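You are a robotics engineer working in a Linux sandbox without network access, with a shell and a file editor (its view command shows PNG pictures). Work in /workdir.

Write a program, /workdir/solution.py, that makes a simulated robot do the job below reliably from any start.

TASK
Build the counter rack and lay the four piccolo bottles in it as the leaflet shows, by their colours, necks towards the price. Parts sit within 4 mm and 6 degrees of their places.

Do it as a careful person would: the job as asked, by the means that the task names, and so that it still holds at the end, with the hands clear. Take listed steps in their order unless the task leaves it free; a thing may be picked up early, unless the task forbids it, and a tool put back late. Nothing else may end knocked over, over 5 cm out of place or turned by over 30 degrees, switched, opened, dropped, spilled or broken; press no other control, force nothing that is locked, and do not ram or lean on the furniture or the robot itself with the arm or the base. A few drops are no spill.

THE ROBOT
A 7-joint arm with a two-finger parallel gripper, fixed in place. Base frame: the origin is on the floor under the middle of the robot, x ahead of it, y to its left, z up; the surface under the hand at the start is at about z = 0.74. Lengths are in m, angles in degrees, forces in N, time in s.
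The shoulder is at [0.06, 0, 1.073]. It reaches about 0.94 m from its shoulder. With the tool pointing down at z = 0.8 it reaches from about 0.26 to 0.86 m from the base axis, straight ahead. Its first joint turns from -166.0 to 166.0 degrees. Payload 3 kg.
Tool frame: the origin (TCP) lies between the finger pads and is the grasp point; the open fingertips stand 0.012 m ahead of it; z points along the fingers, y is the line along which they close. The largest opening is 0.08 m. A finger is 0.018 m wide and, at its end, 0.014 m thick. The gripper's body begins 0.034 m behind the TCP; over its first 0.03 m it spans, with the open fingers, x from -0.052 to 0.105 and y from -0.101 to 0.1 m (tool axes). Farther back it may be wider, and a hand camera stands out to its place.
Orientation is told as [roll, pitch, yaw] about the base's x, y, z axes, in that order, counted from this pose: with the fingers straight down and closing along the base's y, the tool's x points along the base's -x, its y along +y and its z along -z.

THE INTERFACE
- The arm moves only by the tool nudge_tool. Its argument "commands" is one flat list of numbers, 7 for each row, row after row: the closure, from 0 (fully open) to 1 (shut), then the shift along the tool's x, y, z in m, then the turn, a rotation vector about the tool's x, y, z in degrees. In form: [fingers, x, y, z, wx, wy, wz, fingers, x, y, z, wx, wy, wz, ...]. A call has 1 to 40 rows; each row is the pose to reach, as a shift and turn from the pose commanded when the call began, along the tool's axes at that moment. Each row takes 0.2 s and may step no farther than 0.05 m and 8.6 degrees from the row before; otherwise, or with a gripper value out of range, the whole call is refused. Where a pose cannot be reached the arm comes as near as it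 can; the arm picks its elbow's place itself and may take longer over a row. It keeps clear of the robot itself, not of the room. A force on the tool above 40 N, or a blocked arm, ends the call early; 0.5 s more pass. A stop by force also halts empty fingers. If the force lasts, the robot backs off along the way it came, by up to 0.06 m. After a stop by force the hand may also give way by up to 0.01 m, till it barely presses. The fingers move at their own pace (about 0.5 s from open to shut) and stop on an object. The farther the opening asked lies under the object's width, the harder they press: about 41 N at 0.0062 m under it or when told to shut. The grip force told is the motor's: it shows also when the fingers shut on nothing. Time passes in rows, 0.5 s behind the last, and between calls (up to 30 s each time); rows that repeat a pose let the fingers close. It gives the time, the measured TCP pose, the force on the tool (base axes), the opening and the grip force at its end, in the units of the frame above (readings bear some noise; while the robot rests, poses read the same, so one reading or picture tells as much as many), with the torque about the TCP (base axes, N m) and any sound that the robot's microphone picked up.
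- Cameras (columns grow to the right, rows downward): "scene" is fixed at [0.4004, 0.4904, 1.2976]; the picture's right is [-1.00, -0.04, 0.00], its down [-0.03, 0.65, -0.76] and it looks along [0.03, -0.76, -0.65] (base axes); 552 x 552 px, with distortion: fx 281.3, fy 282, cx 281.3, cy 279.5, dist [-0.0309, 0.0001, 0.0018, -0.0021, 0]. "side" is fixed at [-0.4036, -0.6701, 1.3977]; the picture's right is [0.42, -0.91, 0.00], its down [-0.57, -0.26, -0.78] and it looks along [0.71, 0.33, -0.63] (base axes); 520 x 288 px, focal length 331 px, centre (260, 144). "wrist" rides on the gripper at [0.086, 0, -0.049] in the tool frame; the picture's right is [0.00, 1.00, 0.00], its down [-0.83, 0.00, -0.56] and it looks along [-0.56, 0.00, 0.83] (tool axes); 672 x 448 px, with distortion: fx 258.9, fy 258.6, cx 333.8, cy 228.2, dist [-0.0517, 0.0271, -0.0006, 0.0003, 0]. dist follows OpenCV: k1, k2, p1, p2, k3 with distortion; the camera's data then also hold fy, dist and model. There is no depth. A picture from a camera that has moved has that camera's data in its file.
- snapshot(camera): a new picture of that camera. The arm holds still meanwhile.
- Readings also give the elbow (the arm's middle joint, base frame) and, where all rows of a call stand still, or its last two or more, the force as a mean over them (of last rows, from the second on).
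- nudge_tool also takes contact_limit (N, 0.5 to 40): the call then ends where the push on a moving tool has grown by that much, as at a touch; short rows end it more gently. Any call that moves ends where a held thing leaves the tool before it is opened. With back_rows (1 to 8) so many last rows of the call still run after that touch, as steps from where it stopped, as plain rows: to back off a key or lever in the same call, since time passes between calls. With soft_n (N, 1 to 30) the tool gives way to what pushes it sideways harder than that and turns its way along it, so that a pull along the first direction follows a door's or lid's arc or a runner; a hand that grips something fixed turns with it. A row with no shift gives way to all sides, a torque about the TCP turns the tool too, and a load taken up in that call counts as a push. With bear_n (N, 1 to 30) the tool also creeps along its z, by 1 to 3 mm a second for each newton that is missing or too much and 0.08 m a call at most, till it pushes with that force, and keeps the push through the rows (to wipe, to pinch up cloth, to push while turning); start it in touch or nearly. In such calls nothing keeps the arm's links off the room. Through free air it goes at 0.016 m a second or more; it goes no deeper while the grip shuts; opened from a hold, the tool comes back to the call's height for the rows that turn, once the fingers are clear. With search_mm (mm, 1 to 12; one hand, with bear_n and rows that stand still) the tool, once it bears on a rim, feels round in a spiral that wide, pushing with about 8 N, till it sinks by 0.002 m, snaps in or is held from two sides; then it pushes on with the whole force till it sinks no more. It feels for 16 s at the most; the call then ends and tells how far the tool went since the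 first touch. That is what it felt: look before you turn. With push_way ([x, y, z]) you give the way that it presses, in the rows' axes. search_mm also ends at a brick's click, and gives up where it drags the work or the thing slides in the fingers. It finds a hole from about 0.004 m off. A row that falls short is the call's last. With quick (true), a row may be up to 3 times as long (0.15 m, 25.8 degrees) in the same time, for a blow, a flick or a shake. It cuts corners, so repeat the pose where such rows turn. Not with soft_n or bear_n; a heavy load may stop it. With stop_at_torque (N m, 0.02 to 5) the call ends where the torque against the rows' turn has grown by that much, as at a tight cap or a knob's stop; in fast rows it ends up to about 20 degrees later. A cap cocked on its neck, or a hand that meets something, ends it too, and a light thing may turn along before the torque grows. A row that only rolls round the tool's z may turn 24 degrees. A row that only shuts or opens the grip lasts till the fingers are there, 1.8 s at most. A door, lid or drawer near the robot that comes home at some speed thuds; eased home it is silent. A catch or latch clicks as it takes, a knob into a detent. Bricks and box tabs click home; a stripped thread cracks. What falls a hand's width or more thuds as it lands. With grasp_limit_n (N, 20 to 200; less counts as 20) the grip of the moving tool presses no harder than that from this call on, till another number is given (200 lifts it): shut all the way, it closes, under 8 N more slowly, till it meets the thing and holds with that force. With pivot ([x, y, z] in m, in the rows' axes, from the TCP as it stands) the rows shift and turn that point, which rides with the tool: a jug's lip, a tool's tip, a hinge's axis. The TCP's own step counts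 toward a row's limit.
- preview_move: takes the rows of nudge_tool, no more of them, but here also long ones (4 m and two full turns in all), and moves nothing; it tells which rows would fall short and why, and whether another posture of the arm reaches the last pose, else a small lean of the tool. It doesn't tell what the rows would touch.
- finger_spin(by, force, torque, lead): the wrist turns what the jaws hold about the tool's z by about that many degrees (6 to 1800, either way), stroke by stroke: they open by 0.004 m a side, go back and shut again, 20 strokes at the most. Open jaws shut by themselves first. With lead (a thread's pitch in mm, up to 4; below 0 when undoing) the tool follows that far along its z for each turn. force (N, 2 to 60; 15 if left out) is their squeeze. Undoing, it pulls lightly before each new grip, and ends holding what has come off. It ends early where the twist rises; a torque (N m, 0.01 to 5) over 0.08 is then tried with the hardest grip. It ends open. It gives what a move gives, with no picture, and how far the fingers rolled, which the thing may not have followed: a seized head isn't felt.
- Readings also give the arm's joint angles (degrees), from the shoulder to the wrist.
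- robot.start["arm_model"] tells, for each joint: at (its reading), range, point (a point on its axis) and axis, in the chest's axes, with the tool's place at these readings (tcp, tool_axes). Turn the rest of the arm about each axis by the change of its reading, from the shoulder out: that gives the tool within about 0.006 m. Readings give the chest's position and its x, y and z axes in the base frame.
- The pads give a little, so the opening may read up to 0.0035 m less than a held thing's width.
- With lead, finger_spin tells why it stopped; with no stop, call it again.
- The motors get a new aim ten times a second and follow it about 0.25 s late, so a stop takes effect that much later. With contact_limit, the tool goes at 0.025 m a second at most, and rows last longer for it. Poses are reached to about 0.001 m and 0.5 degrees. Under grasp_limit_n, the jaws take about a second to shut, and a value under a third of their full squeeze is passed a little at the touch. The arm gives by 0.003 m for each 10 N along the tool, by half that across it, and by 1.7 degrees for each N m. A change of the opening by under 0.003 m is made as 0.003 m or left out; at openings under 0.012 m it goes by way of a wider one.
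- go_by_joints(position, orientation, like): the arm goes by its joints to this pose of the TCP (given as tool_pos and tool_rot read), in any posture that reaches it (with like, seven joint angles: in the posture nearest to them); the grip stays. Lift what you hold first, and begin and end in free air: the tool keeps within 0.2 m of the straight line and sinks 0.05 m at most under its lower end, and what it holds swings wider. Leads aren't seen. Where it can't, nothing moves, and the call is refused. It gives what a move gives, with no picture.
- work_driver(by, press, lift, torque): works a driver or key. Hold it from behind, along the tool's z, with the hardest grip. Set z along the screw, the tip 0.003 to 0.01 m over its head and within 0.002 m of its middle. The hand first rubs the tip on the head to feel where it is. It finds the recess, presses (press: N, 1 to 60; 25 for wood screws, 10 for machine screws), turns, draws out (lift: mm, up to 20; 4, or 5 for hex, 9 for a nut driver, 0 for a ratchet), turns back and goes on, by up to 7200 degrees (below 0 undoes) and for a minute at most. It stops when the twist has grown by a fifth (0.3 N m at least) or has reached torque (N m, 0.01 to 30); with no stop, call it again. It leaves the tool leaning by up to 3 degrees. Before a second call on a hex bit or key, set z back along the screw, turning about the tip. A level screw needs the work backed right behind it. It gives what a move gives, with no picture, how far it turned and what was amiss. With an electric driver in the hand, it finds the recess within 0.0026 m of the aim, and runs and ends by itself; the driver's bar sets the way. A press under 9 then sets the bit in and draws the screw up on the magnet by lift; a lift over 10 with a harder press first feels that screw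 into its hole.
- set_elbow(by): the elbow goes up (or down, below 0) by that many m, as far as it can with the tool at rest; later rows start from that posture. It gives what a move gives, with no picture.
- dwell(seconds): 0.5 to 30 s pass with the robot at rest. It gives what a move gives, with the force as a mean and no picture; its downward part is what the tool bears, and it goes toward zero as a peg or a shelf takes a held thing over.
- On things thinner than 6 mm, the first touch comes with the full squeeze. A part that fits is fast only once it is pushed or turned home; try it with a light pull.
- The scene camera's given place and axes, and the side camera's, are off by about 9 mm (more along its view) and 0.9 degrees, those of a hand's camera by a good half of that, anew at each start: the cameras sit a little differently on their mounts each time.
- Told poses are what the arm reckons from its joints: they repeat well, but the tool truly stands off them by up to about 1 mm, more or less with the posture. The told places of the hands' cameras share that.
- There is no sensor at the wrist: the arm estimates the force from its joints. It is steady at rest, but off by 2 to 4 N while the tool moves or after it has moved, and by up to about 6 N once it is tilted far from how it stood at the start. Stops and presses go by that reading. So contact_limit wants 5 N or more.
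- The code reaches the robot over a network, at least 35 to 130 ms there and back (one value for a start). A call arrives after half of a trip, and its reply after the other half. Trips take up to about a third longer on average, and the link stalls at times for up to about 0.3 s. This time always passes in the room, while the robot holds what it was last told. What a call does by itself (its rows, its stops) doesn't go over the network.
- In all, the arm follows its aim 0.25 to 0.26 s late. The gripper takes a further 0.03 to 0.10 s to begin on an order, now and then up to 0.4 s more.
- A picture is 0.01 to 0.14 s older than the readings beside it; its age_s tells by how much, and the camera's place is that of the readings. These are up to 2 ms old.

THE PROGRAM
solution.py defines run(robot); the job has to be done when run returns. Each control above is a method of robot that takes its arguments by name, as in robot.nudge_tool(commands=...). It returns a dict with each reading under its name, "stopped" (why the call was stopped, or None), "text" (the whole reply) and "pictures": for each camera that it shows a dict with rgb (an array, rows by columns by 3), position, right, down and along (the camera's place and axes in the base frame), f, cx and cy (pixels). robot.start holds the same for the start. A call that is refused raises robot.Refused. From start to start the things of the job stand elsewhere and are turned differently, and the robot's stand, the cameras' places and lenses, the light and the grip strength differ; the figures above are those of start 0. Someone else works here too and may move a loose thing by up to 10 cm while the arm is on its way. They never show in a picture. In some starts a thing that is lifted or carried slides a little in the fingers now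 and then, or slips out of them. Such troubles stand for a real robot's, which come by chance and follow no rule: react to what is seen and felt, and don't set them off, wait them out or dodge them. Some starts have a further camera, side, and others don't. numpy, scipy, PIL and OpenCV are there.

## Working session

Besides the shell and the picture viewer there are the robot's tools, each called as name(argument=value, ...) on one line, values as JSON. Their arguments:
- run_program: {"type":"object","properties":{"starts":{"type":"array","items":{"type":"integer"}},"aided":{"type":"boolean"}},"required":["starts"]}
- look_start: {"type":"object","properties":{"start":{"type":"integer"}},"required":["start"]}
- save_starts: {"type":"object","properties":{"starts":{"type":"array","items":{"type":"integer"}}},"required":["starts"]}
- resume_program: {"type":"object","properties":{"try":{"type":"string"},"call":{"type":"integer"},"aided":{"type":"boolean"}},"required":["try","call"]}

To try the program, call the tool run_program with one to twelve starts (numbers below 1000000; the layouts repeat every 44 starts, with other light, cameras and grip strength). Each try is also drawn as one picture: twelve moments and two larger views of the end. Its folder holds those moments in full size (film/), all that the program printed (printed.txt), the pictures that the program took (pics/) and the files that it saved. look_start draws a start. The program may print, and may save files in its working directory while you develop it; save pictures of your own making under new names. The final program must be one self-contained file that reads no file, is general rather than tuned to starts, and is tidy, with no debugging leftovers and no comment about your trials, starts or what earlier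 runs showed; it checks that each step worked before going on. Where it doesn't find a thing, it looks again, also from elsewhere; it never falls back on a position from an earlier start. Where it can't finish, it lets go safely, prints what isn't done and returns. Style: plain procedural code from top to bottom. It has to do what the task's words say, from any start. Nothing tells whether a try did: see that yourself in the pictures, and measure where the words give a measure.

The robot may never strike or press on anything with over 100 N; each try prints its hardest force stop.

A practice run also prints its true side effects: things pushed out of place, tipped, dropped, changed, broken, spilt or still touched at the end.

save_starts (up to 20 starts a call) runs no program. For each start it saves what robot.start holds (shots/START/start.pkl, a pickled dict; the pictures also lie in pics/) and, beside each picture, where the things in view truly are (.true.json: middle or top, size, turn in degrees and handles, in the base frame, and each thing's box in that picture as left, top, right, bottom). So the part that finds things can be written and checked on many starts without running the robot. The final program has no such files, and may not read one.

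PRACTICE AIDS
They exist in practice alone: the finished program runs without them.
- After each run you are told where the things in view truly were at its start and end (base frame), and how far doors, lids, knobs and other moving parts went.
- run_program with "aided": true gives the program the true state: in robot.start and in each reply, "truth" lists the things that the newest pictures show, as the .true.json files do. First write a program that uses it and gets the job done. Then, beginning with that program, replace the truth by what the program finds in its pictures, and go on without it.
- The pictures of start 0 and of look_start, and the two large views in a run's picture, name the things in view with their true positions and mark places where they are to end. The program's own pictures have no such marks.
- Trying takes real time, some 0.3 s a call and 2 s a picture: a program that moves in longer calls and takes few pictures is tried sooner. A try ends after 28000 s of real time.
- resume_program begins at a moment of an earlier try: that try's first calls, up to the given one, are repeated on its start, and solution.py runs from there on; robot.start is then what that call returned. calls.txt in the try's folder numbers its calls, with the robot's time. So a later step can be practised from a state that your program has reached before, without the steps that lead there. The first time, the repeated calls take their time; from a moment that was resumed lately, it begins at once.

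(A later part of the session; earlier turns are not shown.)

View /workdir/tmp/a.png

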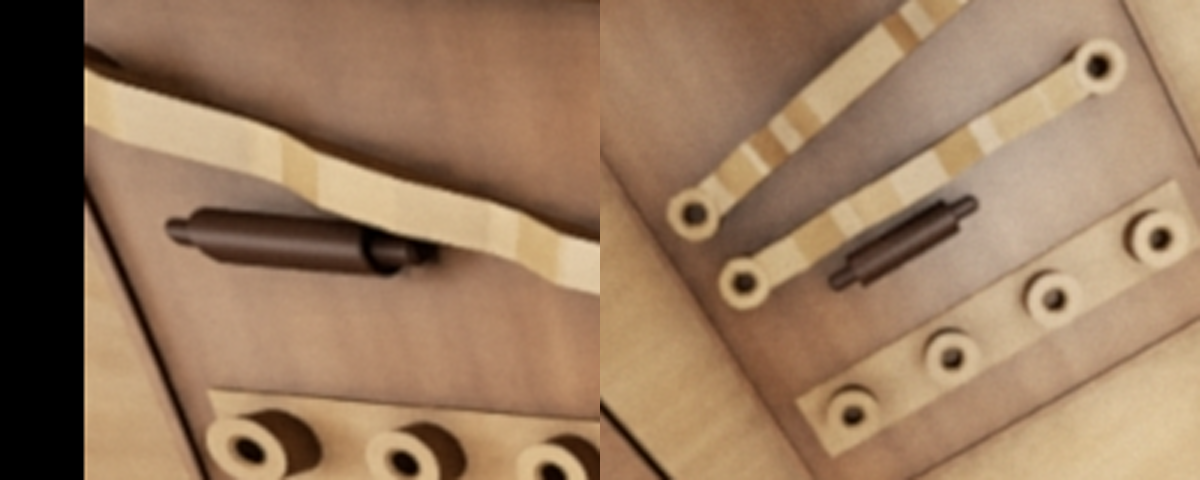

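```bash
cd /workdir && cat build.sh && wc -l src/* && cat src/a_models.py src/b_vision.py
```

```text
#!/bin/bash
# build.sh [dev files...]: with no arguments builds the clean solution.py
cd /workdir; cat src/[a-y]_*.py "$@" > solution.py; python -m pyflakes solution.py 2>/dev/null; python -c "import ast;ast.parse(open('solution.py').read())"; wc -l solution.py
  152 src/a_models.py
  183 src/b_vision.py
   66 src/b_vz_hunt.py
  152 src/c_motion.py
  314 src/d_world.py
  161 src/e_plan.py
  260 src/f_work.py
 1288 total
"""Builds the counter rack and lays the four piccolo bottles in it, as the leaflet shows.

Every part has a small solid model.  The hand camera is calibrated on the plinth, and the models are fitted to the
edges in its pictures: before each grasp, while a part is held, and after it is let go.
Lengths are in m and angles in degrees; a pose is a 4 x 4 matrix in the base frame.
"""
from itertools import islice, product
from types import SimpleNamespace

import cv2
import numpy as np
from scipy.optimize import least_squares
from scipy.spatial import KDTree
from scipy.spatial.transform import Rotation

TABLE = 0.74
UP = np.array([0.0, 0.0, 1.0])
FINGERS_DOWN = np.diag([-1.0, 1.0, -1.0, 1.0])

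# What is known of the robot and the table; run() sets it up.
state = SimpleNamespace()


# ---------------------------------------------------------------- poses

def make_pose(position=(0, 0, 0), roll=0.0, pitch=0.0, yaw=0.0):
    pose = np.eye(4)
    pose[:3, :3] = Rotation.from_euler("xyz", [roll, pitch, yaw], degrees=True).as_matrix()
    pose[:3, 3] = position
    return pose


def shifted(pose, shift):
    return make_pose(shift) @ pose


def stepped(pose, step):
    """The pose after a small shift and turn (rotation vector) along its own axes."""
    change = make_pose(step[:3])
    change[:3, :3] = Rotation.from_rotvec(step[3:], degrees=True).as_matrix()
    return pose @ change


def step_between(start, end):
    change = np.linalg.inv(start) @ end
    return np.r_[change[:3, 3], Rotation.from_matrix(change[:3, :3]).as_rotvec(degrees=True)]


def apply(pose, points):
    return np.asarray(points) @ pose[:3, :3].T + pose[:3, 3]


def unit(vectors):
    return vectors / np.maximum(np.linalg.norm(vectors, axis=-1, keepdims=True), 1e-12)


def heading(vector):
    return np.degrees(np.arctan2(vector[1], vector[0]))


def level(angle):
    return np.array([np.cos(np.radians(angle)), np.sin(np.radians(angle)), 0.0 * angle])


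def wrap(angle):
    return (angle + 180) % 360 - 180


def angle_between(a, b):
    return np.degrees(np.arccos(np.clip(unit(a) @ unit(b), -1, 1)))


# ---------------------------------------------------------------- models of the parts (drawn in mm)

def loft(loops, marked=(), blank=()):
    """The solid through a row of polygons: its faces, and points on its edges with the normals on either side.

    Loops in `marked` are borders between colours; the bands after the loops in `blank` show no clear outline.
    """
    loops = np.array(loops, float) / 1000
    ahead = np.roll(loops, -1, 1)
    faces = np.stack([loops[:-1], ahead[:-1], ahead[1:], loops[1:]], 2)
    normals = unit(np.cross(faces[:, :, 2] - faces[:, :, 0], faces[:, :, 3] - faces[:, :, 1]))
    edges = []
    for i, k in np.ndindex(normals.shape[:2]):
        sides = [(loops[i, k], loops[i + 1, k], normals[i, k - 1], False, i not in blank)]
        if i > 0:
            sides.append((loops[i, k], ahead[i, k], normals[i - 1, k], i in marked, True))
        for a, b, other, border, clear in sides:
            length = np.linalg.norm(b - a)
            count = max(1, round(length / 0.003))
            crease = border or other @ normals[i, k] < 0.85
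            for j in range(count if length > 1e-5 else 0):
                edges.append(np.r_[a + (b - a) * (j + 0.5) / count, (b - a) / count, normals[i, k], other, crease, clear])
    return faces.reshape(-1, 4, 3), np.array(edges)


def turned(profile, at=(0, 0, 0), **marks):
    """A solid of revolution about z, from (height, radius) pairs."""
    angles = np.arange(28) * 2 * np.pi / 28
    return loft([np.c_[r * np.cos(angles), r * np.sin(angles), np.full(28, z)] + at for z, r in profile], **marks)


def bar(profile, width, at=(0, 0, 0)):
    """A solid along x that stands on z = 0, from (x, height) pairs."""
    profile = [(profile[0][0], 0), *profile, (profile[-1][0], 0)]
    half = width / 2
    return loft([np.add([(x, -half, 0), (x, half, 0), (x, half, z), (x, -half, z)], at) for x, z in profile])


def cradle(profile, at=(0, 0, 0)):
    """A rail with two notches and an eye at each end."""
    eye = [(0, 10), (0, 13), (22, 13), (22, 7.5), (19.8, 5.3), (2.2, 5.3), (0, 7.5), (0, 10)]
    body = bar([(-x, z) for x, z in profile[::-1]] + profile, 18, at)
    return [body] + [turned(eye, np.add(at, (x, 0, 0))) for x in (-100, 100)]


def moved(solid, pose):
    faces, edges = solid
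    vectors = edges[:, 3:12] @ np.kron(np.eye(3), pose[:3, :3].T)
    return apply(pose, faces), np.c_[apply(pose, edges[:, :3]), vectors, edges[:, 12:]]


def model(*solids, colour=None, probes=()):
    """A part made of solids, which shows its colour at the probe points."""
    faces, edges = (np.concatenate(part) for part in zip(*solids))
    return SimpleNamespace(solid=(faces, edges), faces=faces, points=edges[:, :3], spans=edges[:, 3:6],
                           left=edges[:, 6:9], right=edges[:, 9:12], crease=edges[:, 12] > 0, clear=edges[:, 13] > 0,
                           colour=colour, probes=np.array(probes) / 1000)


DARK, GREEN, PINK = 8, 9, 10  # the colour layers of feature_maps
LOW_RAIL = [(12, 26), (34.5, 12), (45.5, 12), (68, 26), (72, 26), (81, 21), (91, 21)]
TALL_RAIL = [(23.5, 38), (35, 26), (45, 26), (56.5, 38), (60.5, 38), (80, 21), (91, 21)]
BOTTLE = turned([(-98, 0), (-98, 23), (-95, 26), (-77, 26), (-20, 26), (-3, 26), (10, 23.5), (26, 17.5), (39, 13),
                 (78, 13), (80, 14.5), (94, 14.5), (98, 11.5), (98, 0)], marked=[7], blank=[3])
BOTTLE_PROBES = [(0, 0, z) for z in (-94, -90, -86, -10, 5, 20, 45, 70, 86, 92)]
POST = turned([(-43, 0), (-43, 3.2), (-40.5, 4.8), (-30, 4.8), (-30, 8.5), (-28.5, 10), (28.5, 10), (30, 8.5), (30, 4.8),
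               (40.5, 4.8), (43, 3.2), (43, 0)])
PLINTH = [bar([(-122, 16), (122, 16)], 154), *cradle(LOW_RAIL, (0, 57, 16)), *cradle(TALL_RAIL, (0, -57, 16))]
MODELS = {
    "rack": model(*PLINTH),
    "post": model(POST, colour=DARK, probes=[(0, 0, z) for z in (-24, -12, 0, 12, 24)]),
    "low rail": model(*cradle(LOW_RAIL)),
    "tall rail": model(*cradle(TALL_RAIL)),
    "green bottle": model(BOTTLE, colour=GREEN, probes=BOTTLE_PROBES),
    "pink bottle": model(BOTTLE, colour=PINK, probes=BOTTLE_PROBES),
}
HOLDER = turned([(12, 14), (28, 14), (28, 6)])[1][:, :3]
FINGER = model(loft([[(-x, y0, z), (x, y0, z), (x, y1, z), (-x, y1, z)] for z, x, y0, y1 in
                     [(-50, 0, 10, 38), (-50, 13, 10, 38), (-30, 13, 10, 36),
                      (-10, 11, -1, 17), (13, 10, -1, 14), (13, 0, -1, 14)]]))


# ---------------------------------------------------------------- pictures

# Small shifts and turns, in units of a pose's spread, over which a fit searches.
SCATTER = np.r_[np.zeros((1, 6)), np.random.default_rng(0).normal(size=(1500, 6))]


def told_pose(picture):
    pose = make_pose(picture["position"])
    pose[:3, :3] = Rotation.from_matrix(np.array([picture["right"], picture["down"], picture["along"]]).T).as_matrix()
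    return pose


def make_view(picture, hand, opening):
    """A picture of the hand camera, with the pose of the hand and the outline of its fingers."""
    rgb = np.asarray(picture["rgb"], np.float32)
    light = cv2.GaussianBlur((rgb * np.float32(225 / max(np.percentile(rgb[..., 0], 92), 90))) ** 2, (0, 0), 0.6) + 700
    finger = FINGER.faces + [0, opening / 2, 0]
    return SimpleNamespace(told=hand @ state.lens, hand=hand, light=light, maps=None,
                           fingers=apply(hand, np.concatenate([finger, finger * [-1, -1, 1]])),
                           focal=np.array([picture["f"], picture.get("fy", picture["f"])]),
                           centre=np.array([picture["cx"], picture["cy"]]),
                           dist=np.array(picture.get("dist", np.zeros(5)), float))


def camera(view):
    return stepped(view.told, state.mount)


def project(view, points, pose=None):
    local = apply(np.linalg.inv(camera(view) if pose is None else pose), points)
    x, y = (np.clip(local[..., i] / np.maximum(local[..., 2], 1e-4), -2, 2) for i in (0, 1))
    k1, k2, p1, p2, k3 = view.dist
    r2 = x * x + y * y
    scale = 1 + r2 * (k1 + r2 * (k2 + r2 * k3))
    bent = [x * scale + 2 * p1 * x * y + p2 * (r2 + 2 * x * x), y * scale + 2 * p2 * x * y + p1 * (r2 + 2 * y * y)]
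    return np.stack(bent, -1) * view.focal + view.centre


def on_plane(view, pixels, height):
    """Where the lines of sight through the pixels meet a level plane."""
    flat = cv2.undistortPoints(((pixels - view.centre) / view.focal).reshape(-1, 1, 2), np.eye(3), view.dist)[:, 0]
    pose = camera(view)
    rays = np.c_[flat, np.ones(len(flat))] @ pose[:3, :3].T
    return pose[:3, 3] + rays * ((height - pose[2, 3]) / np.minimum(rays[:, 2], -1e-3))[:, None]


def in_picture(view, pixels):
    rows, columns = view.light.shape[:2]
    return np.all((pixels > 4) & (pixels < [columns - 5, rows - 16]), -1)


def sample(image, pixels):
    flat = pixels.reshape(-1, 2).astype(np.float32)
    padded = np.resize(flat, (len(flat) // 1024 + 1, 1024, 2))
    values = cv2.remap(image, padded, None, cv2.INTER_LINEAR, borderMode=cv2.BORDER_REPLICATE)
    return values.reshape(-1, *image.shape[2:])[:len(flat)].reshape(pixels.shape[:-1] + image.shape[2:])


def hidden(eye, points, faces):
    """Which of the points lie behind one of the faces."""
    corners = faces - eye
    normals = np.cross(corners[:, 2] - corners[:, 0], corners[:, 3] - corners[:, 1])
    offsets = np.sum(normals * corners[:, 0], 1)
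    corners, normals, offsets = corners[offsets < 0], normals[offsets < 0], offsets[offsets < 0]
    rays = unit(points - eye)
    covered = np.ones((len(points), len(corners)), bool)
    for k in range(4):
        covered &= rays @ np.cross(corners[:, k], corners[:, k - 1]).T >= -1e-12
    ray, face = np.nonzero(covered)
    depth = offsets[face] / np.minimum(np.sum(rays[ray] * normals[face], 1), -1e-15)
    return np.isin(np.arange(len(points)), ray[depth < np.linalg.norm(points - eye, axis=1)[ray] - 0.002])


def faces_of(things):
    return [apply(thing.pose, MODELS[thing.kind].faces) for thing in things]


def facing(shape, eye, chosen=slice(None)):
    """Which edge points of a shape lie on its outline or on a crease, as seen from a point in its own frame."""
    sight = eye - shape.points[chosen]
    left, right = np.sum(shape.left[chosen] * sight, 1) > 0, np.sum(shape.right[chosen] * sight, 1) > 0
    return shape.clear[chosen] & ((left != right) | (left & right & shape.crease[chosen]))


def outline(view, kind, pose, screens):
    """The edge points of a part that show in the picture, in its own frame, with their image normals and weights."""
    shape = MODELS[kind]
    eye = camera(view)[:3, 3]
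    shown = np.flatnonzero(facing(shape, apply(np.linalg.inv(pose), eye)))
    points = apply(pose, shape.points[shown])
    pixels = project(view, points)
    spans = project(view, apply(pose, shape.points[shown] + shape.spans[shown])) - pixels
    keep = in_picture(view, pixels)
    keep[keep] = ~hidden(eye, points[keep], np.concatenate([apply(pose, shape.faces), view.fingers, *screens]))
    weights = np.minimum(np.linalg.norm(spans[keep], axis=1) / 4, 1.5)
    return shape.points[shown[keep]], unit(spans[keep]) @ [[0, 1], [-1, 0]], weights


def edge_strength(view, pixels, normals, offsets):
    """How clear an edge crosses each normal at each offset, from 0 to 1."""
    along = normals @ [[0, 1], [-1, 0]]
    line = pixels[:, None] + offsets[:, None] * normals[:, None]
    strip = np.stack([sample(view.light, line + side * along[:, None]) for side in (-1.0, 0.0, 1.0)])
    middle = strip.mean(0)
    slope = np.gradient(middle, offsets, axis=1)
    across = np.linalg.norm(slope / middle, axis=-1) / 2
    lengthwise = np.linalg.norm((strip[2] - strip[0]) / middle, axis=-1) / 4
    return np.linalg.norm(slope, axis=-1), across / (across + 0.03 + 1.5 * lengthwise)


def measure_edges(view, kind, frame, within, screens, reach):
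    """For a part that lies `within` a frame: its outline, how that moves with the frame, and the edges found near it."""
    points, normals, weights = outline(view, kind, frame @ within, screens)
    pixels = project(view, apply(frame @ within, points))
    motion = [np.sum((project(view, apply(stepped(frame, nudge) @ within, points)) - pixels) * normals, 1) / nudge.sum()
              for nudge in np.diag([1e-4] * 3 + [0.05] * 3)]
    offsets = np.arange(-reach, reach + 0.1, 0.5)
    slope, strength = edge_strength(view, pixels, normals, offsets)
    before, middle, after = slope[:, :-2], slope[:, 1:-1], slope[:, 2:]
    places = offsets[1:-1] + 0.25 * (before - after) / np.minimum(before - 2 * middle + after, -1e-9)
    peaks = np.where((middle > before) & (middle >= after), strength[:, 1:-1], 0)
    return points, pixels, normals, weights, np.array(motion).T, places, peaks


def fit(views, kind, pose, doubt, screens=(), axes=np.eye(4), search=True):
    """Fits a part to the edges near a pose.  `doubt` is that pose's spread along and about the given axes.

    The result has the better pose, the share of the outline that the pictures bear out, and the matched edges.
    """
    start = frame = shifted(axes, pose[:3, 3] - axes[:3, 3])
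    within, doubt = np.linalg.inv(start) @ pose, np.asarray(doubt, float)
    for reach, widths in [(16, (2.0, 1.4)), (8, (1.4, 1.0)), (4, (1.0, 0.7)), (4, (0.7, 0.6))][0 if search else 1:]:
        edges = [measure_edges(view, kind, frame, within, screens, reach) for view in views]
        points, pixels, normals, weights, motion, places, peaks = map(np.concatenate, zip(*edges))
        if weights.sum() < 8:
            return SimpleNamespace(kind=kind, pose=pose, support=0.0, extent=0.0, stray=False)
        taken, step = step_between(start, frame), np.zeros(6)
        if search and reach > 4:
            guesses = SCATTER * doubt * reach / 16
            blur = np.exp(-0.5 * (np.arange(-6, 7) * 0.5 / (reach / 12)) ** 2)
            padded = np.pad(peaks, ((0, 0), (7, 7)))
            spread = np.max([b * padded[:, i:i + peaks.shape[1] + 2] for i, b in enumerate(blur)], 0)
            cells = np.clip(np.rint((guesses @ motion.T + reach) * 2).astype(int), 0, spread.shape[1] - 1)
            scores = spread[np.arange(len(points)), cells] ** 2 @ weights / weights.sum()
            step = guesses[np.argmax(scores - 0.003 * np.sum(((taken + guesses) / doubt) ** 2, 1))]
        for width in np.repeat(widths, 3):
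            misses = places - (motion @ step)[:, None]
            best = np.arange(len(points)), np.argmax(peaks ** 2 * np.exp(-0.5 * (misses / (1.5 * width)) ** 2), 1)
            trust = weights * peaks[best] ** 2 / (1 + (misses[best] / width) ** 2) ** 2
            normal = motion.T * trust @ motion + np.diag(doubt ** -2.0)
            step = step + np.linalg.solve(normal, motion.T @ (trust * misses[best]) - (taken + step) / doubt ** 2)
        frame = stepped(frame, step)
    agreed = np.clip(peaks[best] / 0.55, 0, 1) ** 2 * np.exp(-0.5 * ((places[best] - motion @ step) / 0.8) ** 2)
    ways = weights[:, None] * (normals @ level(np.arange(0, 180, 15))[:2]) ** 4
    support = np.mean([agreed @ weights / weights.sum(), np.min(agreed @ ways / (ways.sum(0) + 1e-9))])
    return SimpleNamespace(kind=kind, pose=frame @ within, support=support, extent=weights.sum(), stray=False,
                           matches=(points, pixels + normals * places[best][:, None], normals, trust))


def best_fit(views, kind, poses, doubt, screens=(), axes=np.eye(4)):
    fits = [fit(views, kind, poses[0], doubt, screens, axes, search=False)]
    return max(fits + [fit(views, kind, pose, doubt, screens, axes) for pose in poses], key=lambda found: found.support)


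def calibrate(views, fits):
    """Finds how the camera sits on its mount from fits of the plinth in several views; returns the plinth's pose."""
    guess = make_pose([*fits[0].pose[:2, 3], TABLE], yaw=heading(fits[0].pose[:, 0]))
    doubt = np.array([0.02, 0.02, 0.001, 0.15, 0.15, 5, 0.008, 0.008, 0.012, 1, 1, 1])

    def misses(scaled):
        values = scaled * doubt
        rows = [scaled]
        for view, found in zip(views, fits):
            points, pixels, normals, trust = found.matches
            seen = project(view, apply(stepped(guess, values[:6]), points), stepped(view.told, values[6:]))
            rows.append(np.sum((seen - pixels) * normals, 1) * np.sqrt(trust / 4))
        return np.concatenate(rows)

    values = least_squares(misses, np.zeros(12)).x * doubt
    state.mount = values[6:]
    return stepped(guess, values[:6])
```

```bash
cd /workdir && cat src/b_vz_hunt.py src/c_motion.py src/d_world.py
```

```text
# ---------------------------------------------------------------- searching a picture for parts

CELL = 0.0025
TILE = 64


def feature_maps(view):
    """For each pixel: how well an edge fits each of eight directions, then how dark, green and pink it is."""
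    tone = np.log(view.light) / 2
    across, down = (cv2.Sobel(tone, cv2.CV_32F, *order, scale=1 / 8) for order in ((1, 0), (0, 1)))
    total = np.sum(across ** 2 + down ** 2, -1) + 1e-9
    strength = np.sqrt(total) / (np.sqrt(total) + 0.05)
    maps = []
    for x, y, _ in map(level, np.arange(8) * 22.5):
        share = np.sum((across * np.float32(x) + down * np.float32(y)) ** 2, -1) / total
        maps.append(cv2.GaussianBlur(cv2.dilate(share ** 5 * strength, np.ones((3, 3))), (0, 0), 1.0))
    maps = list(maps - 0.5 * np.mean(maps, 0))
    red, tint = np.sqrt(view.light[..., 0]), tone @ np.float32([1, -2, 1])
    tint -= np.percentile(tint[red >= np.percentile(red, 75)], 35)
    colours = [(120 - red) / 40, (-0.04 - tint) / 0.12, np.minimum((tint - 0.15) / 0.12, (red - 70) / 40)]
    return np.stack(maps + [cv2.morphologyEx(np.clip(c, 0, 1), cv2.MORPH_CLOSE, np.ones((7, 7))) for c in colours])


def read_maps(view, points):
    if view.maps is None:
        view.maps = feature_maps(view)
    pixels = project(view, points)
    columns, rows = np.moveaxis(np.rint(pixels).astype(int) * in_picture(view, pixels)[..., None], -1, 0)
    return view.maps[:, rows, columns] * in_picture(view, pixels)


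def matches(view, kind, rest, yaws, middle):
    """Slides a part, lying as in `rest`, over a square of the table; returns (score, pose) where it matches best."""
    shape, margin = MODELS[kind], 72
    height = apply(rest, shape.points)[:, 2].mean()
    cells = (np.arange(TILE + 2 * margin) - margin - TILE // 2) * CELL
    ground = np.stack(np.broadcast_arrays(cells[:, None] + middle[0], cells + middle[1], height), -1)
    windows = np.lib.stride_tricks.sliding_window_view(read_maps(view, ground), (TILE, TILE), (1, 2))
    bare = np.flatnonzero(~hidden(rest[:3, 3] + UP, apply(rest, shape.points), apply(rest, shape.faces)))

    def mean_at(channels, pixels):
        offsets = np.rint((on_plane(view, pixels, height)[:, :2] - middle[:2]) / CELL).astype(int) + margin
        return windows[(channels, *np.clip(offsets, 0, 2 * margin).T)].mean(0)

    poses, scores = [make_pose([*middle[:2], 0], yaw=yaw) @ rest for yaw in yaws], []
    for pose in poses:
        shown = bare[facing(shape, apply(np.linalg.inv(pose), view.told[:3, 3]))[bare]]
        pixels, ends = project(view, apply(pose, [shape.points[shown], shape.points[shown] + shape.spans[shown]]))
        channels = np.rint(heading((ends - pixels).T) / 22.5 + 4).astype(int) % 8
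        lengths = np.linalg.norm(ends - pixels, axis=1)
        shares = np.cumsum(lengths / np.sqrt(np.bincount(channels, lengths)[channels] + 1))
        chosen = np.searchsorted(shares, np.linspace(0, shares[-1], 120))
        score = mean_at(channels[chosen], pixels[chosen])
        scores.append(score * mean_at(shape.colour, project(view, apply(pose, shape.probes))) if shape.colour else score)
    best, turn = np.max(scores, 0), np.argmax(scores, 0)
    peaks = np.argwhere((best == cv2.dilate(best, np.ones((15, 15)))) & (best > 0.1))
    return [(best[i, j], shifted(poses[turn[i, j]], (cells[i + margin], cells[j + margin], 0))) for i, j in peaks]


def candidates(view, kind, rest, yaws):
    """The likeliest places of a part in a picture taken from above."""
    focus = on_plane(view, view.centre[None] - [0, 40], TABLE)[0]
    tiles = [focus + (np.array([i, j, 0]) - 1.5) * TILE * CELL for i, j in np.ndindex(4, 4)]
    return sorted((match for middle in tiles for match in matches(view, kind, rest, yaws, middle)), key=lambda m: -m[0])


# ---------------------------------------------------------------- moving the hand

SHOULDER = np.array([0.06, 0.0, 1.073])
OPEN = 0.08


def tool_pose(position, yaw, pitch=0.0, roll=0.0):
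    return make_pose(position, roll, pitch, yaw) @ FINGERS_DOWN


def tool_angles(pose):
    return Rotation.from_matrix((pose @ FINGERS_DOWN)[:3, :3]).as_euler("xyz", degrees=True)


def backed(hand, distance):
    return hand @ make_pose(-UP * distance)


def azimuth(position):
    return heading(position - SHOULDER)


def note(reply):
    state.reading = reply
    state.hand = make_pose(reply["tool_pos"], *reply["tool_rot"]) @ FINGERS_DOWN
    return reply


def path_to(goal, stride):
    """Poses on the straight way to a goal, turning the way round that the wrist allows."""
    start, first, last = state.hand[:3, 3], tool_angles(state.hand), tool_angles(goal)
    wound = azimuth(start) - state.reading["joint angles"][6]
    first[2] = wound + wrap(first[2] - wound)
    last[2] = first[2] + wrap(last[2] - first[2])
    twist = last[2] - azimuth(goal[:3, 3]) - 47
    if abs(twist) > 187:
        last[2] -= 360 * np.sign(twist)
    roll, pitch, yaw = abs(last - first)
    count = int(max(np.linalg.norm(goal[:3, 3] - start) / stride, np.hypot(roll + yaw, pitch) / 7.5)) + 1
    return [make_pose(start + (goal[:3, 3] - start) * share, *(first + (last - first) * share)) @ FINGERS_DOWN
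            for share in np.arange(1, count + 1) / count]


def rows_for(poses):
    rows, turn = [], np.zeros(3)
    for pose in poses:
        step = step_between(state.hand, pose)
        turn = min(step[3:], step[3:] - 360 * unit(step[3:]), key=lambda way: np.linalg.norm(way - turn))
        rows += [1 - state.opening / OPEN, *step[:3], *turn]
    return [float(value) for value in rows]


def is_at(goal, distance, angle):
    miss = step_between(state.hand, goal)
    return np.linalg.norm(miss[:3]) < distance and np.linalg.norm(miss[3:]) < angle


def move(goal, stride=0.04, exact=False, **limits):
    """Moves the hand straight to a pose and tells whether it got there."""
    misses = 0
    while misses < 3:
        poses = path_to(goal, stride)[:21]
        if note(state.robot.nudge_tool(commands=rows_for(poses + poses[-1:]), **limits))["stopped"]:
            return False
        if is_at(goal, *((0.0005, 0.25) if exact else (0.005, 1.5))):
            return True
        misses += len(poses) < 21 or not is_at(poses[-1], 0.02, 5)
    return is_at(goal, 0.002, 1)


def rise_to(height):
    return state.hand[2, 3] > height - 0.005 or move(shifted(state.hand, UP * (height - state.hand[2, 3])))


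def mend_posture():
    """Brings the elbow back over the shoulder when the arm has wound itself up; with a load, only near a joint's limit."""
    first, second, third = np.abs(state.reading["joint angles"][:3])
    if max(first, third) < 155 and second < 92 if state.held else third < 55:
        return
    bearing = float(azimuth(state.hand[:3, 3]))
    rest = tool_pose(0.55 * level(bearing) + 1.15 * UP, bearing)
    rise_to(1.1)
    if np.hypot(*state.hand[:2, 3]) > 0.6:
        move(shifted(state.hand, rest[:3, 3] - state.hand[:3, 3]))
    try:
        note(state.robot.go_by_joints(position=rest[:3, 3].tolist(), orientation=[0, 0, bearing],
                                      like=[bearing, 0, 0, 100, 0, 80, 0]))
    except state.robot.Refused:
        note(state.robot.set_elbow(by=0.2))


def set_fingers(opening):
    state.opening = opening
    return note(state.robot.nudge_tool(commands=rows_for([state.hand] * 3)))["grip_width"]


def look():
    picture = state.robot.snapshot(camera="wrist")["pictures"]["wrist"]
    return make_view(picture, state.hand, state.reading["grip_width"])


def viewpoint(target, distance, yaw, pitch):
    """The pose of the hand from which the camera sees a point a little above the middle of its picture."""
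    pose = tool_pose((0, 0, 0), yaw, pitch)
    return shifted(pose, target - apply(pose @ state.lens, distance * unit(np.array([0, -0.2, 1]))))


def stretch(hand):
    """How far the wrist stands from the shoulder with the hand in a pose."""
    x, y, z = apply(np.linalg.inv(hand), SHOULDER)
    return np.hypot(np.hypot(x, y) - 0.088, z + 0.207)


def hand_corners(opening):
    tips = [(x, y, 0.012) for x in (-0.009, 0.009) for y in (-opening / 2 - 0.014, opening / 2 + 0.014)]
    return np.array(tips + [(x, y, -0.034) for x in (-0.052, 0.105) for y in (-0.101, 0.101)])


def clearance(hand, opening, points):
    """How far the fingers and the gripper's body stay from the points, on their way in along the tool's z."""
    x, y, z = apply(np.linalg.inv(hand), points).T
    fingers = np.max([abs(x) - 0.011, z - 0.012, abs(y) - opening / 2 - 0.015 - np.maximum(-0.008 - z, 0)], 0)
    body = np.max([abs(x - 0.0265) - 0.0785, z + 0.034, abs(y) - 0.101], 0)
    return np.minimum(fingers, body).min(initial=1.0)


def points_of(things):
    return np.concatenate([np.zeros((0, 3))] + [apply(thing.pose, MODELS[thing.kind].points) for thing in things])


def travel(goal, lowest=0.0, **arrival):
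    """Goes to a pose over everything that stands near the way, and tells whether it got there."""
    mend_posture()
    start, end = state.hand[:3, 3], goal[:3, 3]
    stops = [start, end]
    if abs(azimuth(end) - azimuth(start)) > 70:
        stops.insert(1, 0.5 * level((azimuth(end) + azimuth(start)) / 2))
    way = np.concatenate([np.linspace(a, b, 12) for a, b in zip(stops, stops[1:])])
    points = points_of(state.loose + ([state.rack] if state.rack else []))
    near = np.linalg.norm(points[:, None, :2] - way[:, :2], axis=2).min(1) < 0.17
    load = np.r_[hand_corners(OPEN), points_of([state.held] if state.held else [])]
    hanging = max(pose[2, 3] - apply(pose, load)[:, 2].min() for pose in path_to(goal, 1.0) + [state.hand])
    height = max(points[near, 2].max(initial=TABLE + 0.04) + hanging + (0.02 if state.held else 0.06), end[2], lowest)
    if not rise_to(height):
        return False
    if len(stops) > 2 and not move(tool_pose(stops[1] + UP * max(height, start[2]), heading(stops[1]))):
        return False
    if end[2] < height - 0.005 and not move(shifted(goal, UP * (height - end[2]))):
        return False
    return move(goal, **arrival)


# ---------------------------------------------------------------- where things are

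# The leaflet's steps in their order, in the plinth's frame: its price is on the side towards -y.
STEPS = [
    ("green bottle", make_pose((-0.04, 0.004, 0.056), roll=90)),
    ("pink bottle", make_pose((0.04, 0.004, 0.056), roll=90)),
    *[("post", make_pose((x, y, 0.067))) for y in (0.057, -0.057) for x in (-0.1, 0.1)],
    ("low rail", make_pose((0, 0.057, 0.096))),
    ("tall rail", make_pose((0, -0.057, 0.096))),
    ("pink bottle", make_pose((-0.04, 0.004, 0.136), roll=90)),
    ("green bottle", make_pose((0.04, 0.004, 0.136), roll=90)),
]
# For each step, the later steps whose parts lie on top of its part.
COVERED_BY = [(6, 7), (6, 7), (6,), (6,), (7,), (7,), (8, 9), (8, 9), (), ()]

# How a part may lie, as (height over the table, roll, turn after which it looks the same); first as it is laid out.
RESTS = {
    "bottle": [(0.031, 90, 360), (0.06, 90, 360), (0.14, 90, 360)],
    "post": [(0.06, 0, 5), (0.016, 90, 180), (0.04, 90, 180), (0.085, 90, 180)],
    "rail": [(0.006, 0, 180), (0.018, 92, 360), (0.037, 180, 180), (0.096, 0, 180)],
}
# The share of a part's outline that a picture bears out when it is in plain view.
CLEAR_MATCH = {"bottle": 0.46, "post": 0.57, "rail": 0.59, "rack": 0.55}
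# How far a pose may be off before a fit, along and about x, y and z.
ROUGH = (0.006, 0.006, 0.006, 3, 3, 3)
FINE = (0.003, 0.003, 0.002, 1, 1, 2)


def family(kind):
    return kind.split()[-1]


def merit(found):
    """Above 0 where a fit is borne out as well as that of a part in plain view."""
    return found.support - CLEAR_MATCH[family(found.kind)]


def misfit(kind, pose, other):
    """The distance and the angle between two poses of a part, leaving out turns that do not change it."""
    angles = [angle_between(pose[:3, 2], other[:3, 2])]
    if kind == "post":
        angles = [min(angles[0], 180 - angles[0])]
    if family(kind) == "rail":
        angles.append(90 - abs(90 - angle_between(pose[:3, 0], other[:3, 0])))
    return np.linalg.norm(pose[:3, 3] - other[:3, 3]), max(angles)


def agrees(kind, pose, other, distance, angle):
    return np.all(np.less(misfit(kind, pose, other), (distance, angle)))


def rack_parts():
    """The parts that belong to the rack by now, its two fixed rails included."""
    fixed = [("low rail", make_pose((0, 0.057, 0.016))), ("tall rail", make_pose((0, -0.057, 0.016)))]
    return [SimpleNamespace(kind=kind, pose=state.rack.pose @ pose) for kind, pose in fixed + list(state.placed.values())]


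def update_rack_model():
    MODELS["rack"] = model(*PLINTH, *[moved(MODELS[kind].solid, pose) for kind, pose in state.placed.values()])


def screens_for(part=None):
    """The faces of everything known that may hide a part."""
    held = [SimpleNamespace(kind=state.held.kind, pose=state.hand @ state.held.pose)] if state.held else []
    return faces_of([thing for thing in [state.rack] + state.loose + held if thing and thing is not part])


def look_down_on(point, distance=0.42):
    """A picture from above; the hand stays within easy reach for it."""
    bearing = heading(point)
    target = level(bearing) * np.clip(np.hypot(*point[:2]), 0.4, 0.66) + UP * TABLE
    travel(viewpoint(target, distance, bearing, 20))
    return look()


def in_plain_view(view, part):
    """Whether most of a part lies inside the picture and is not hidden by the rack."""
    points = points_of([part])[::8]
    if in_picture(view, project(view, points)).mean() < 0.8:
        return False
    return part.kind == "rack" or hidden(camera(view)[:3, 3], points, *faces_of([state.rack])).mean() < 0.4


def colours_of(view, part):
    """How much of each colour the picture shows at a part's probe points."""
    return read_maps(view, apply(part.pose, MODELS[part.kind].probes)).mean(1)


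def shows_colour(view, part):
    return not MODELS[part.kind].colour or colours_of(view, part)[MODELS[part.kind].colour] > 0.55


def shows_other_colour(view, part):
    if family(part.kind) != "bottle":
        return False
    colours = colours_of(view, part)
    return colours[[GREEN, PINK]].max() > colours[MODELS[part.kind].colour] + 0.15


def sightings(view, kind, rest, count):
    """Fits of a part at its likeliest places in a picture."""
    height, roll, turn = rest
    found = []
    poses = (pose for _, pose in candidates(view, kind, make_pose(UP * (TABLE + height), roll), range(0, turn, 5)))
    for pose in islice((pose for pose in poses if in_plain_view(view, SimpleNamespace(kind=kind, pose=pose))), count):
        seen = fit([view], kind, pose, ROUGH)
        if seen.extent > 28 and in_plain_view(view, seen) and shows_colour(view, seen):
            found.append(seen)
    return found


def darkest_poses(place, views):
    """Poses of a post near a place, however it leans, in which it would cover dark pixels in all the pictures."""
    ends = np.array([[place, place]])
    for spread in 0.022, 0.009, 0.005, 0.003:
        ends = np.resize(ends, (len(SCATTER), 2, 3)) + spread * SCATTER.reshape(-1, 2, 3)
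        middles, axes = ends.mean(1), unit(ends[:, 1] - ends[:, 0])
        probes = middles[:, None] + axes[:, None] * np.linspace(-0.04, 0.04, 11)[:, None]
        darkness = np.min([read_maps(view, probes)[DARK] for view in views], 0).mean(1)
        ends = probes[np.argsort(-darkness)[:20]][:, [0, -1]]
    return [make_pose((a + b) / 2, 0, angle_between(UP, b - a), heading(b - a)) for a, b in ends[::4]]


def triangulate(found, view, views):
    """Fits a sighting to all pictures that show it, trying other depths and slopes; gives it if they bear it out."""
    eye, length = view.told[:3, 3], found.pose[:3, 0 if family(found.kind) == "rail" else 2]
    others = [other for other in views if np.linalg.norm(other.told[:3, 3] - eye) > 0.07 and in_plain_view(other, found)]
    others.sort(key=lambda other: abs(np.linalg.norm(other.told[:3, 3] - eye) - 0.25))
    if merit(found) < -0.2 or not others:
        return []
    sight, starts = unit(found.pose[:3, 3] - eye), []
    for depth, slope in product((0, -0.012, 0.012, -0.025, 0.025), (0, -10, 10, -20, 20)):
        turn = found.pose[:3, :3].T @ unit(np.cross(sight, length)) * slope
        starts.append(stepped(shifted(found.pose, sight * depth), np.r_[0, 0, 0, turn]))
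    if found.kind == "post":
        starts = starts[:15] + darkest_poses(found.pose[:3, 3], [view] + others[:3])
    found = best_fit([view, others[0]], found.kind, starts, ROUGH)
    found = best_fit([view] + others[:2], found.kind, [found.pose], ROUGH)
    found.stray = True
    return [found] if merit(found) > -0.105 and points_of([found])[:, 2].min() > TABLE - 0.006 else []


def find_rack(bearings):
    """Looks for the rack in one direction after another, and tells whether it was found."""
    for bearing in bearings:
        view = look_down_on(0.56 * level(bearing))
        seen = sightings(view, "rack", (0, 0, 360), 4)
        seen += [fit([view], "rack", found.pose @ make_pose(yaw=180), ROUGH) for found in seen]
        if seen and max(map(merit, seen)) > -0.05:
            state.rack = max(seen, key=merit)
            return True
    return False


def fit_plinth(view, pose):
    """Fits the plinth in a picture of a camera that may still be a centimetre or two off its told place."""
    found = best_fit([view], "rack", [pose], FINE)
    starts = [shifted(pose, (x, y, 0)) for x, y in product((0, -0.014, 0.014), repeat=2)]
    return found if merit(found) > 0.05 else max(found, best_fit([view], "rack", starts, ROUGH), key=merit)


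def calibrate_on_rack():
    """Looks at the plinth from several sides to learn its place, which way it faces, and how the camera is mounted."""
    middle, views = state.rack.pose[:3, 3] + 0.03 * UP, []
    for aside, turn, pitch in (0.12, 0, 18), (-0.12, 0, 12), (0, -70, 5), (0, 110, 20):
        travel(viewpoint(middle + aside * level(azimuth(middle) + 90), 0.27, azimuth(middle) + turn, pitch))
        views.append(look())
    ways = [[fit_plinth(view, state.rack.pose @ make_pose(yaw=turn)) for view in views] for turn in (0, 180)]
    fits = max(ways, key=lambda way: sum(map(merit, way)))
    for _ in range(3):
        good = [(view, found) for view, found in zip(views, fits) if merit(found) > -0.1]
        if len(good) < 2:
            return False
        state.rack.pose = calibrate(*zip(*good))
        fits = [fit_plinth(view, state.rack.pose) for view in views]
    return len(good) == len(views) and np.mean(list(map(merit, fits))) > 0


def locate_rack(view):
    """The rack's pose as a close picture shows it, or None if it does not stand where it did."""
    found = best_fit([view], "rack", [state.rack.pose], (0.003, 0.003, 0.001, 0.3, 0.3, 1), screens_for(state.rack))
    if found.extent < 60:
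        return state.rack.pose
    if merit(found) < -0.2:
        return None
    state.rack.pose = make_pose([*found.pose[:2, 3], TABLE], yaw=heading(found.pose[:, 0]))
    return found.pose


def find_rack_again():
    bearing = heading(state.rack.pose[:3, 3])
    return find_rack([bearing + turn for turn in (0, 15, -15)])


def locate(view, part):
    """Fits a known part in a close picture; a bottle is also tried shifted, as its label can pass for its end."""
    shifts = (0, -0.018, 0.018) if family(part.kind) == "bottle" else (0,)
    starts = [part.pose @ make_pose(UP * shift) for shift in shifts]
    return best_fit([view], part.kind, starts, (0.005, 0.005, 0.003, 1.5, 1.5, 3), screens_for(part))


def forget(part):
    state.loose = [other for other in state.loose if other is not part]


def overlaps(a, b, share=0.5):
    gaps = np.linalg.norm(points_of([a])[::16, None] - points_of([b])[::16], axis=2)
    return np.mean(gaps.min(1) < 0.008) > share


def clashes(a, b):
    """Whether two parts cannot both lie where they were seen."""
    if family(a.kind) == family(b.kind) == "bottle":
        cores = [apply(part.pose, np.linspace(-0.08, 0, 9)[:, None] * UP) for part in (a, b)]
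        return np.linalg.norm(cores[0][:, None] - cores[1], axis=2).min() < 0.035
    return overlaps(a, b)


def belief(found):
    doubts = sum(agrees(found.kind, found.pose, other.pose, 0.012, 8) for other in state.refuted)
    return merit(found) + 0.06 * (found.stray - doubts)


def settle(seen):
    """Takes the best sightings that leave each other room as the loose parts; returns the kinds still in doubt."""
    state.loose, missing = [], [kind for number, (kind, _) in enumerate(STEPS) if number not in state.placed]
    for found in sorted(seen, key=belief, reverse=True):
        if found.kind not in missing or belief(found) <= -0.1:
            continue
        if not any(clashes(found, other) for other in state.loose + rack_parts()):
            state.loose.append(found)
            missing.remove(found.kind)
    return set(missing + [found.kind for found in state.loose if belief(found) < 0])


def survey(first=None, aside=0):
    """Looks over the table, round a given point first, till every part that is still to be fitted has been found.

    Parts are first sought as they are laid out, then, from three pictures on, as strays that lie in any other way.
    """
    bearing = heading(state.rack.pose[:3, 3]) + aside
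    spots = [] if first is None else [apply(make_pose(yaw=turn), first) for turn in (0, 14, -14)]
    spots += [reach * level(bearing + turn) for reach, turn in
              ((0.6, 28), (0.6, -28), (0.6, 0), (0.7, -20), (0.7, 20), (0.5, 50), (0.4, 0), (0.5, -50))]
    views, seen, known, searched = [], [], list(state.loose), set()
    for spot in spots:
        views.append(look_down_on(spot))
        for part in [part for part in known if in_plain_view(views[-1], part)]:
            known = [other for other in known if other is not part]
            seen.append(best_fit(views[-1:], part.kind, [part.pose], FINE))
            seen[-1].stray = part.stray
        for stage, number in np.ndindex(5 if len(views) > 2 else 1, len(views)):
            for kind in settle(seen + known):
                if stage <= len(RESTS[family(kind)]) and (stage, number, kind) not in searched:
                    searched.add((stage, number, kind))
                    rest = RESTS[family(kind)][max(stage - 1, 0)]
                    for found in sightings(views[number], kind, rest, 9 if kind == "post" else 6):
                        if stage == 0:
                            seen.append(found)
                        elif not any(overlaps(found, other) for other in state.loose if belief(other) > 0):
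                            seen += triangulate(found, views[number], views)
        if not settle(seen + known) or len(views) > 4 and len(state.loose) + len(state.placed) == len(STEPS):
            return


def check_place(number, views):
    """Notes whether the part of a step sits in its place; one that lies beside its place is noted as loose."""
    kind, slot = STEPS[number]
    state.placed.pop(number, None)
    update_rack_model()
    state.loose = [part for part in state.loose if not agrees(kind, part.pose, state.rack.pose @ slot, 0.012, 10)]
    beside = []
    for view in views:
        found = locate(view, SimpleNamespace(kind=kind, pose=state.rack.pose @ slot))
        if merit(found) < -0.15 or found.extent < 25 or shows_other_colour(view, found):
            continue
        state.loose.append(found)
        rack = locate_rack(view)
        forget(found)
        if rack is not None and agrees(kind, found.pose, rack @ slot, 0.003, 4):
            state.placed[number] = kind, np.linalg.inv(rack) @ found.pose
            update_rack_model()
            return True
        beside = [found]
    state.loose += beside
    return False


def next_steps():
    """The places that may be filled now: the first open one, or any open socket, the farthest first."""
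    numbers = [number for number in range(len(STEPS)) if number not in state.placed]
    if not numbers or STEPS[numbers[0]][0] != "post":
        return numbers[:1]
    return sorted((number for number in numbers if STEPS[number][0] == "post"),
                  key=lambda number: -np.hypot(*(state.rack.pose @ STEPS[number][1])[:2, 3]))


def inspect_rack():
    """Looks at the rack from two sides and checks every part on it that the hand could still take off."""
    for _ in range(2):
        middle, views = state.rack.pose[:3, 3] + 0.08 * UP, []
        for aside in 0.07, -0.07:
            travel(viewpoint(middle + aside * level(azimuth(middle) + 90), 0.24, azimuth(middle), 12))
            views.append(look())
        if any(locate_rack(view) is not None for view in views):
            uncovered = [number for number in state.placed if not set(COVERED_BY[number]) & set(state.placed)]
            for number in uncovered + next_steps():
                check_place(number, views)
            return True
        if not find_rack_again():
            break
    return False
```

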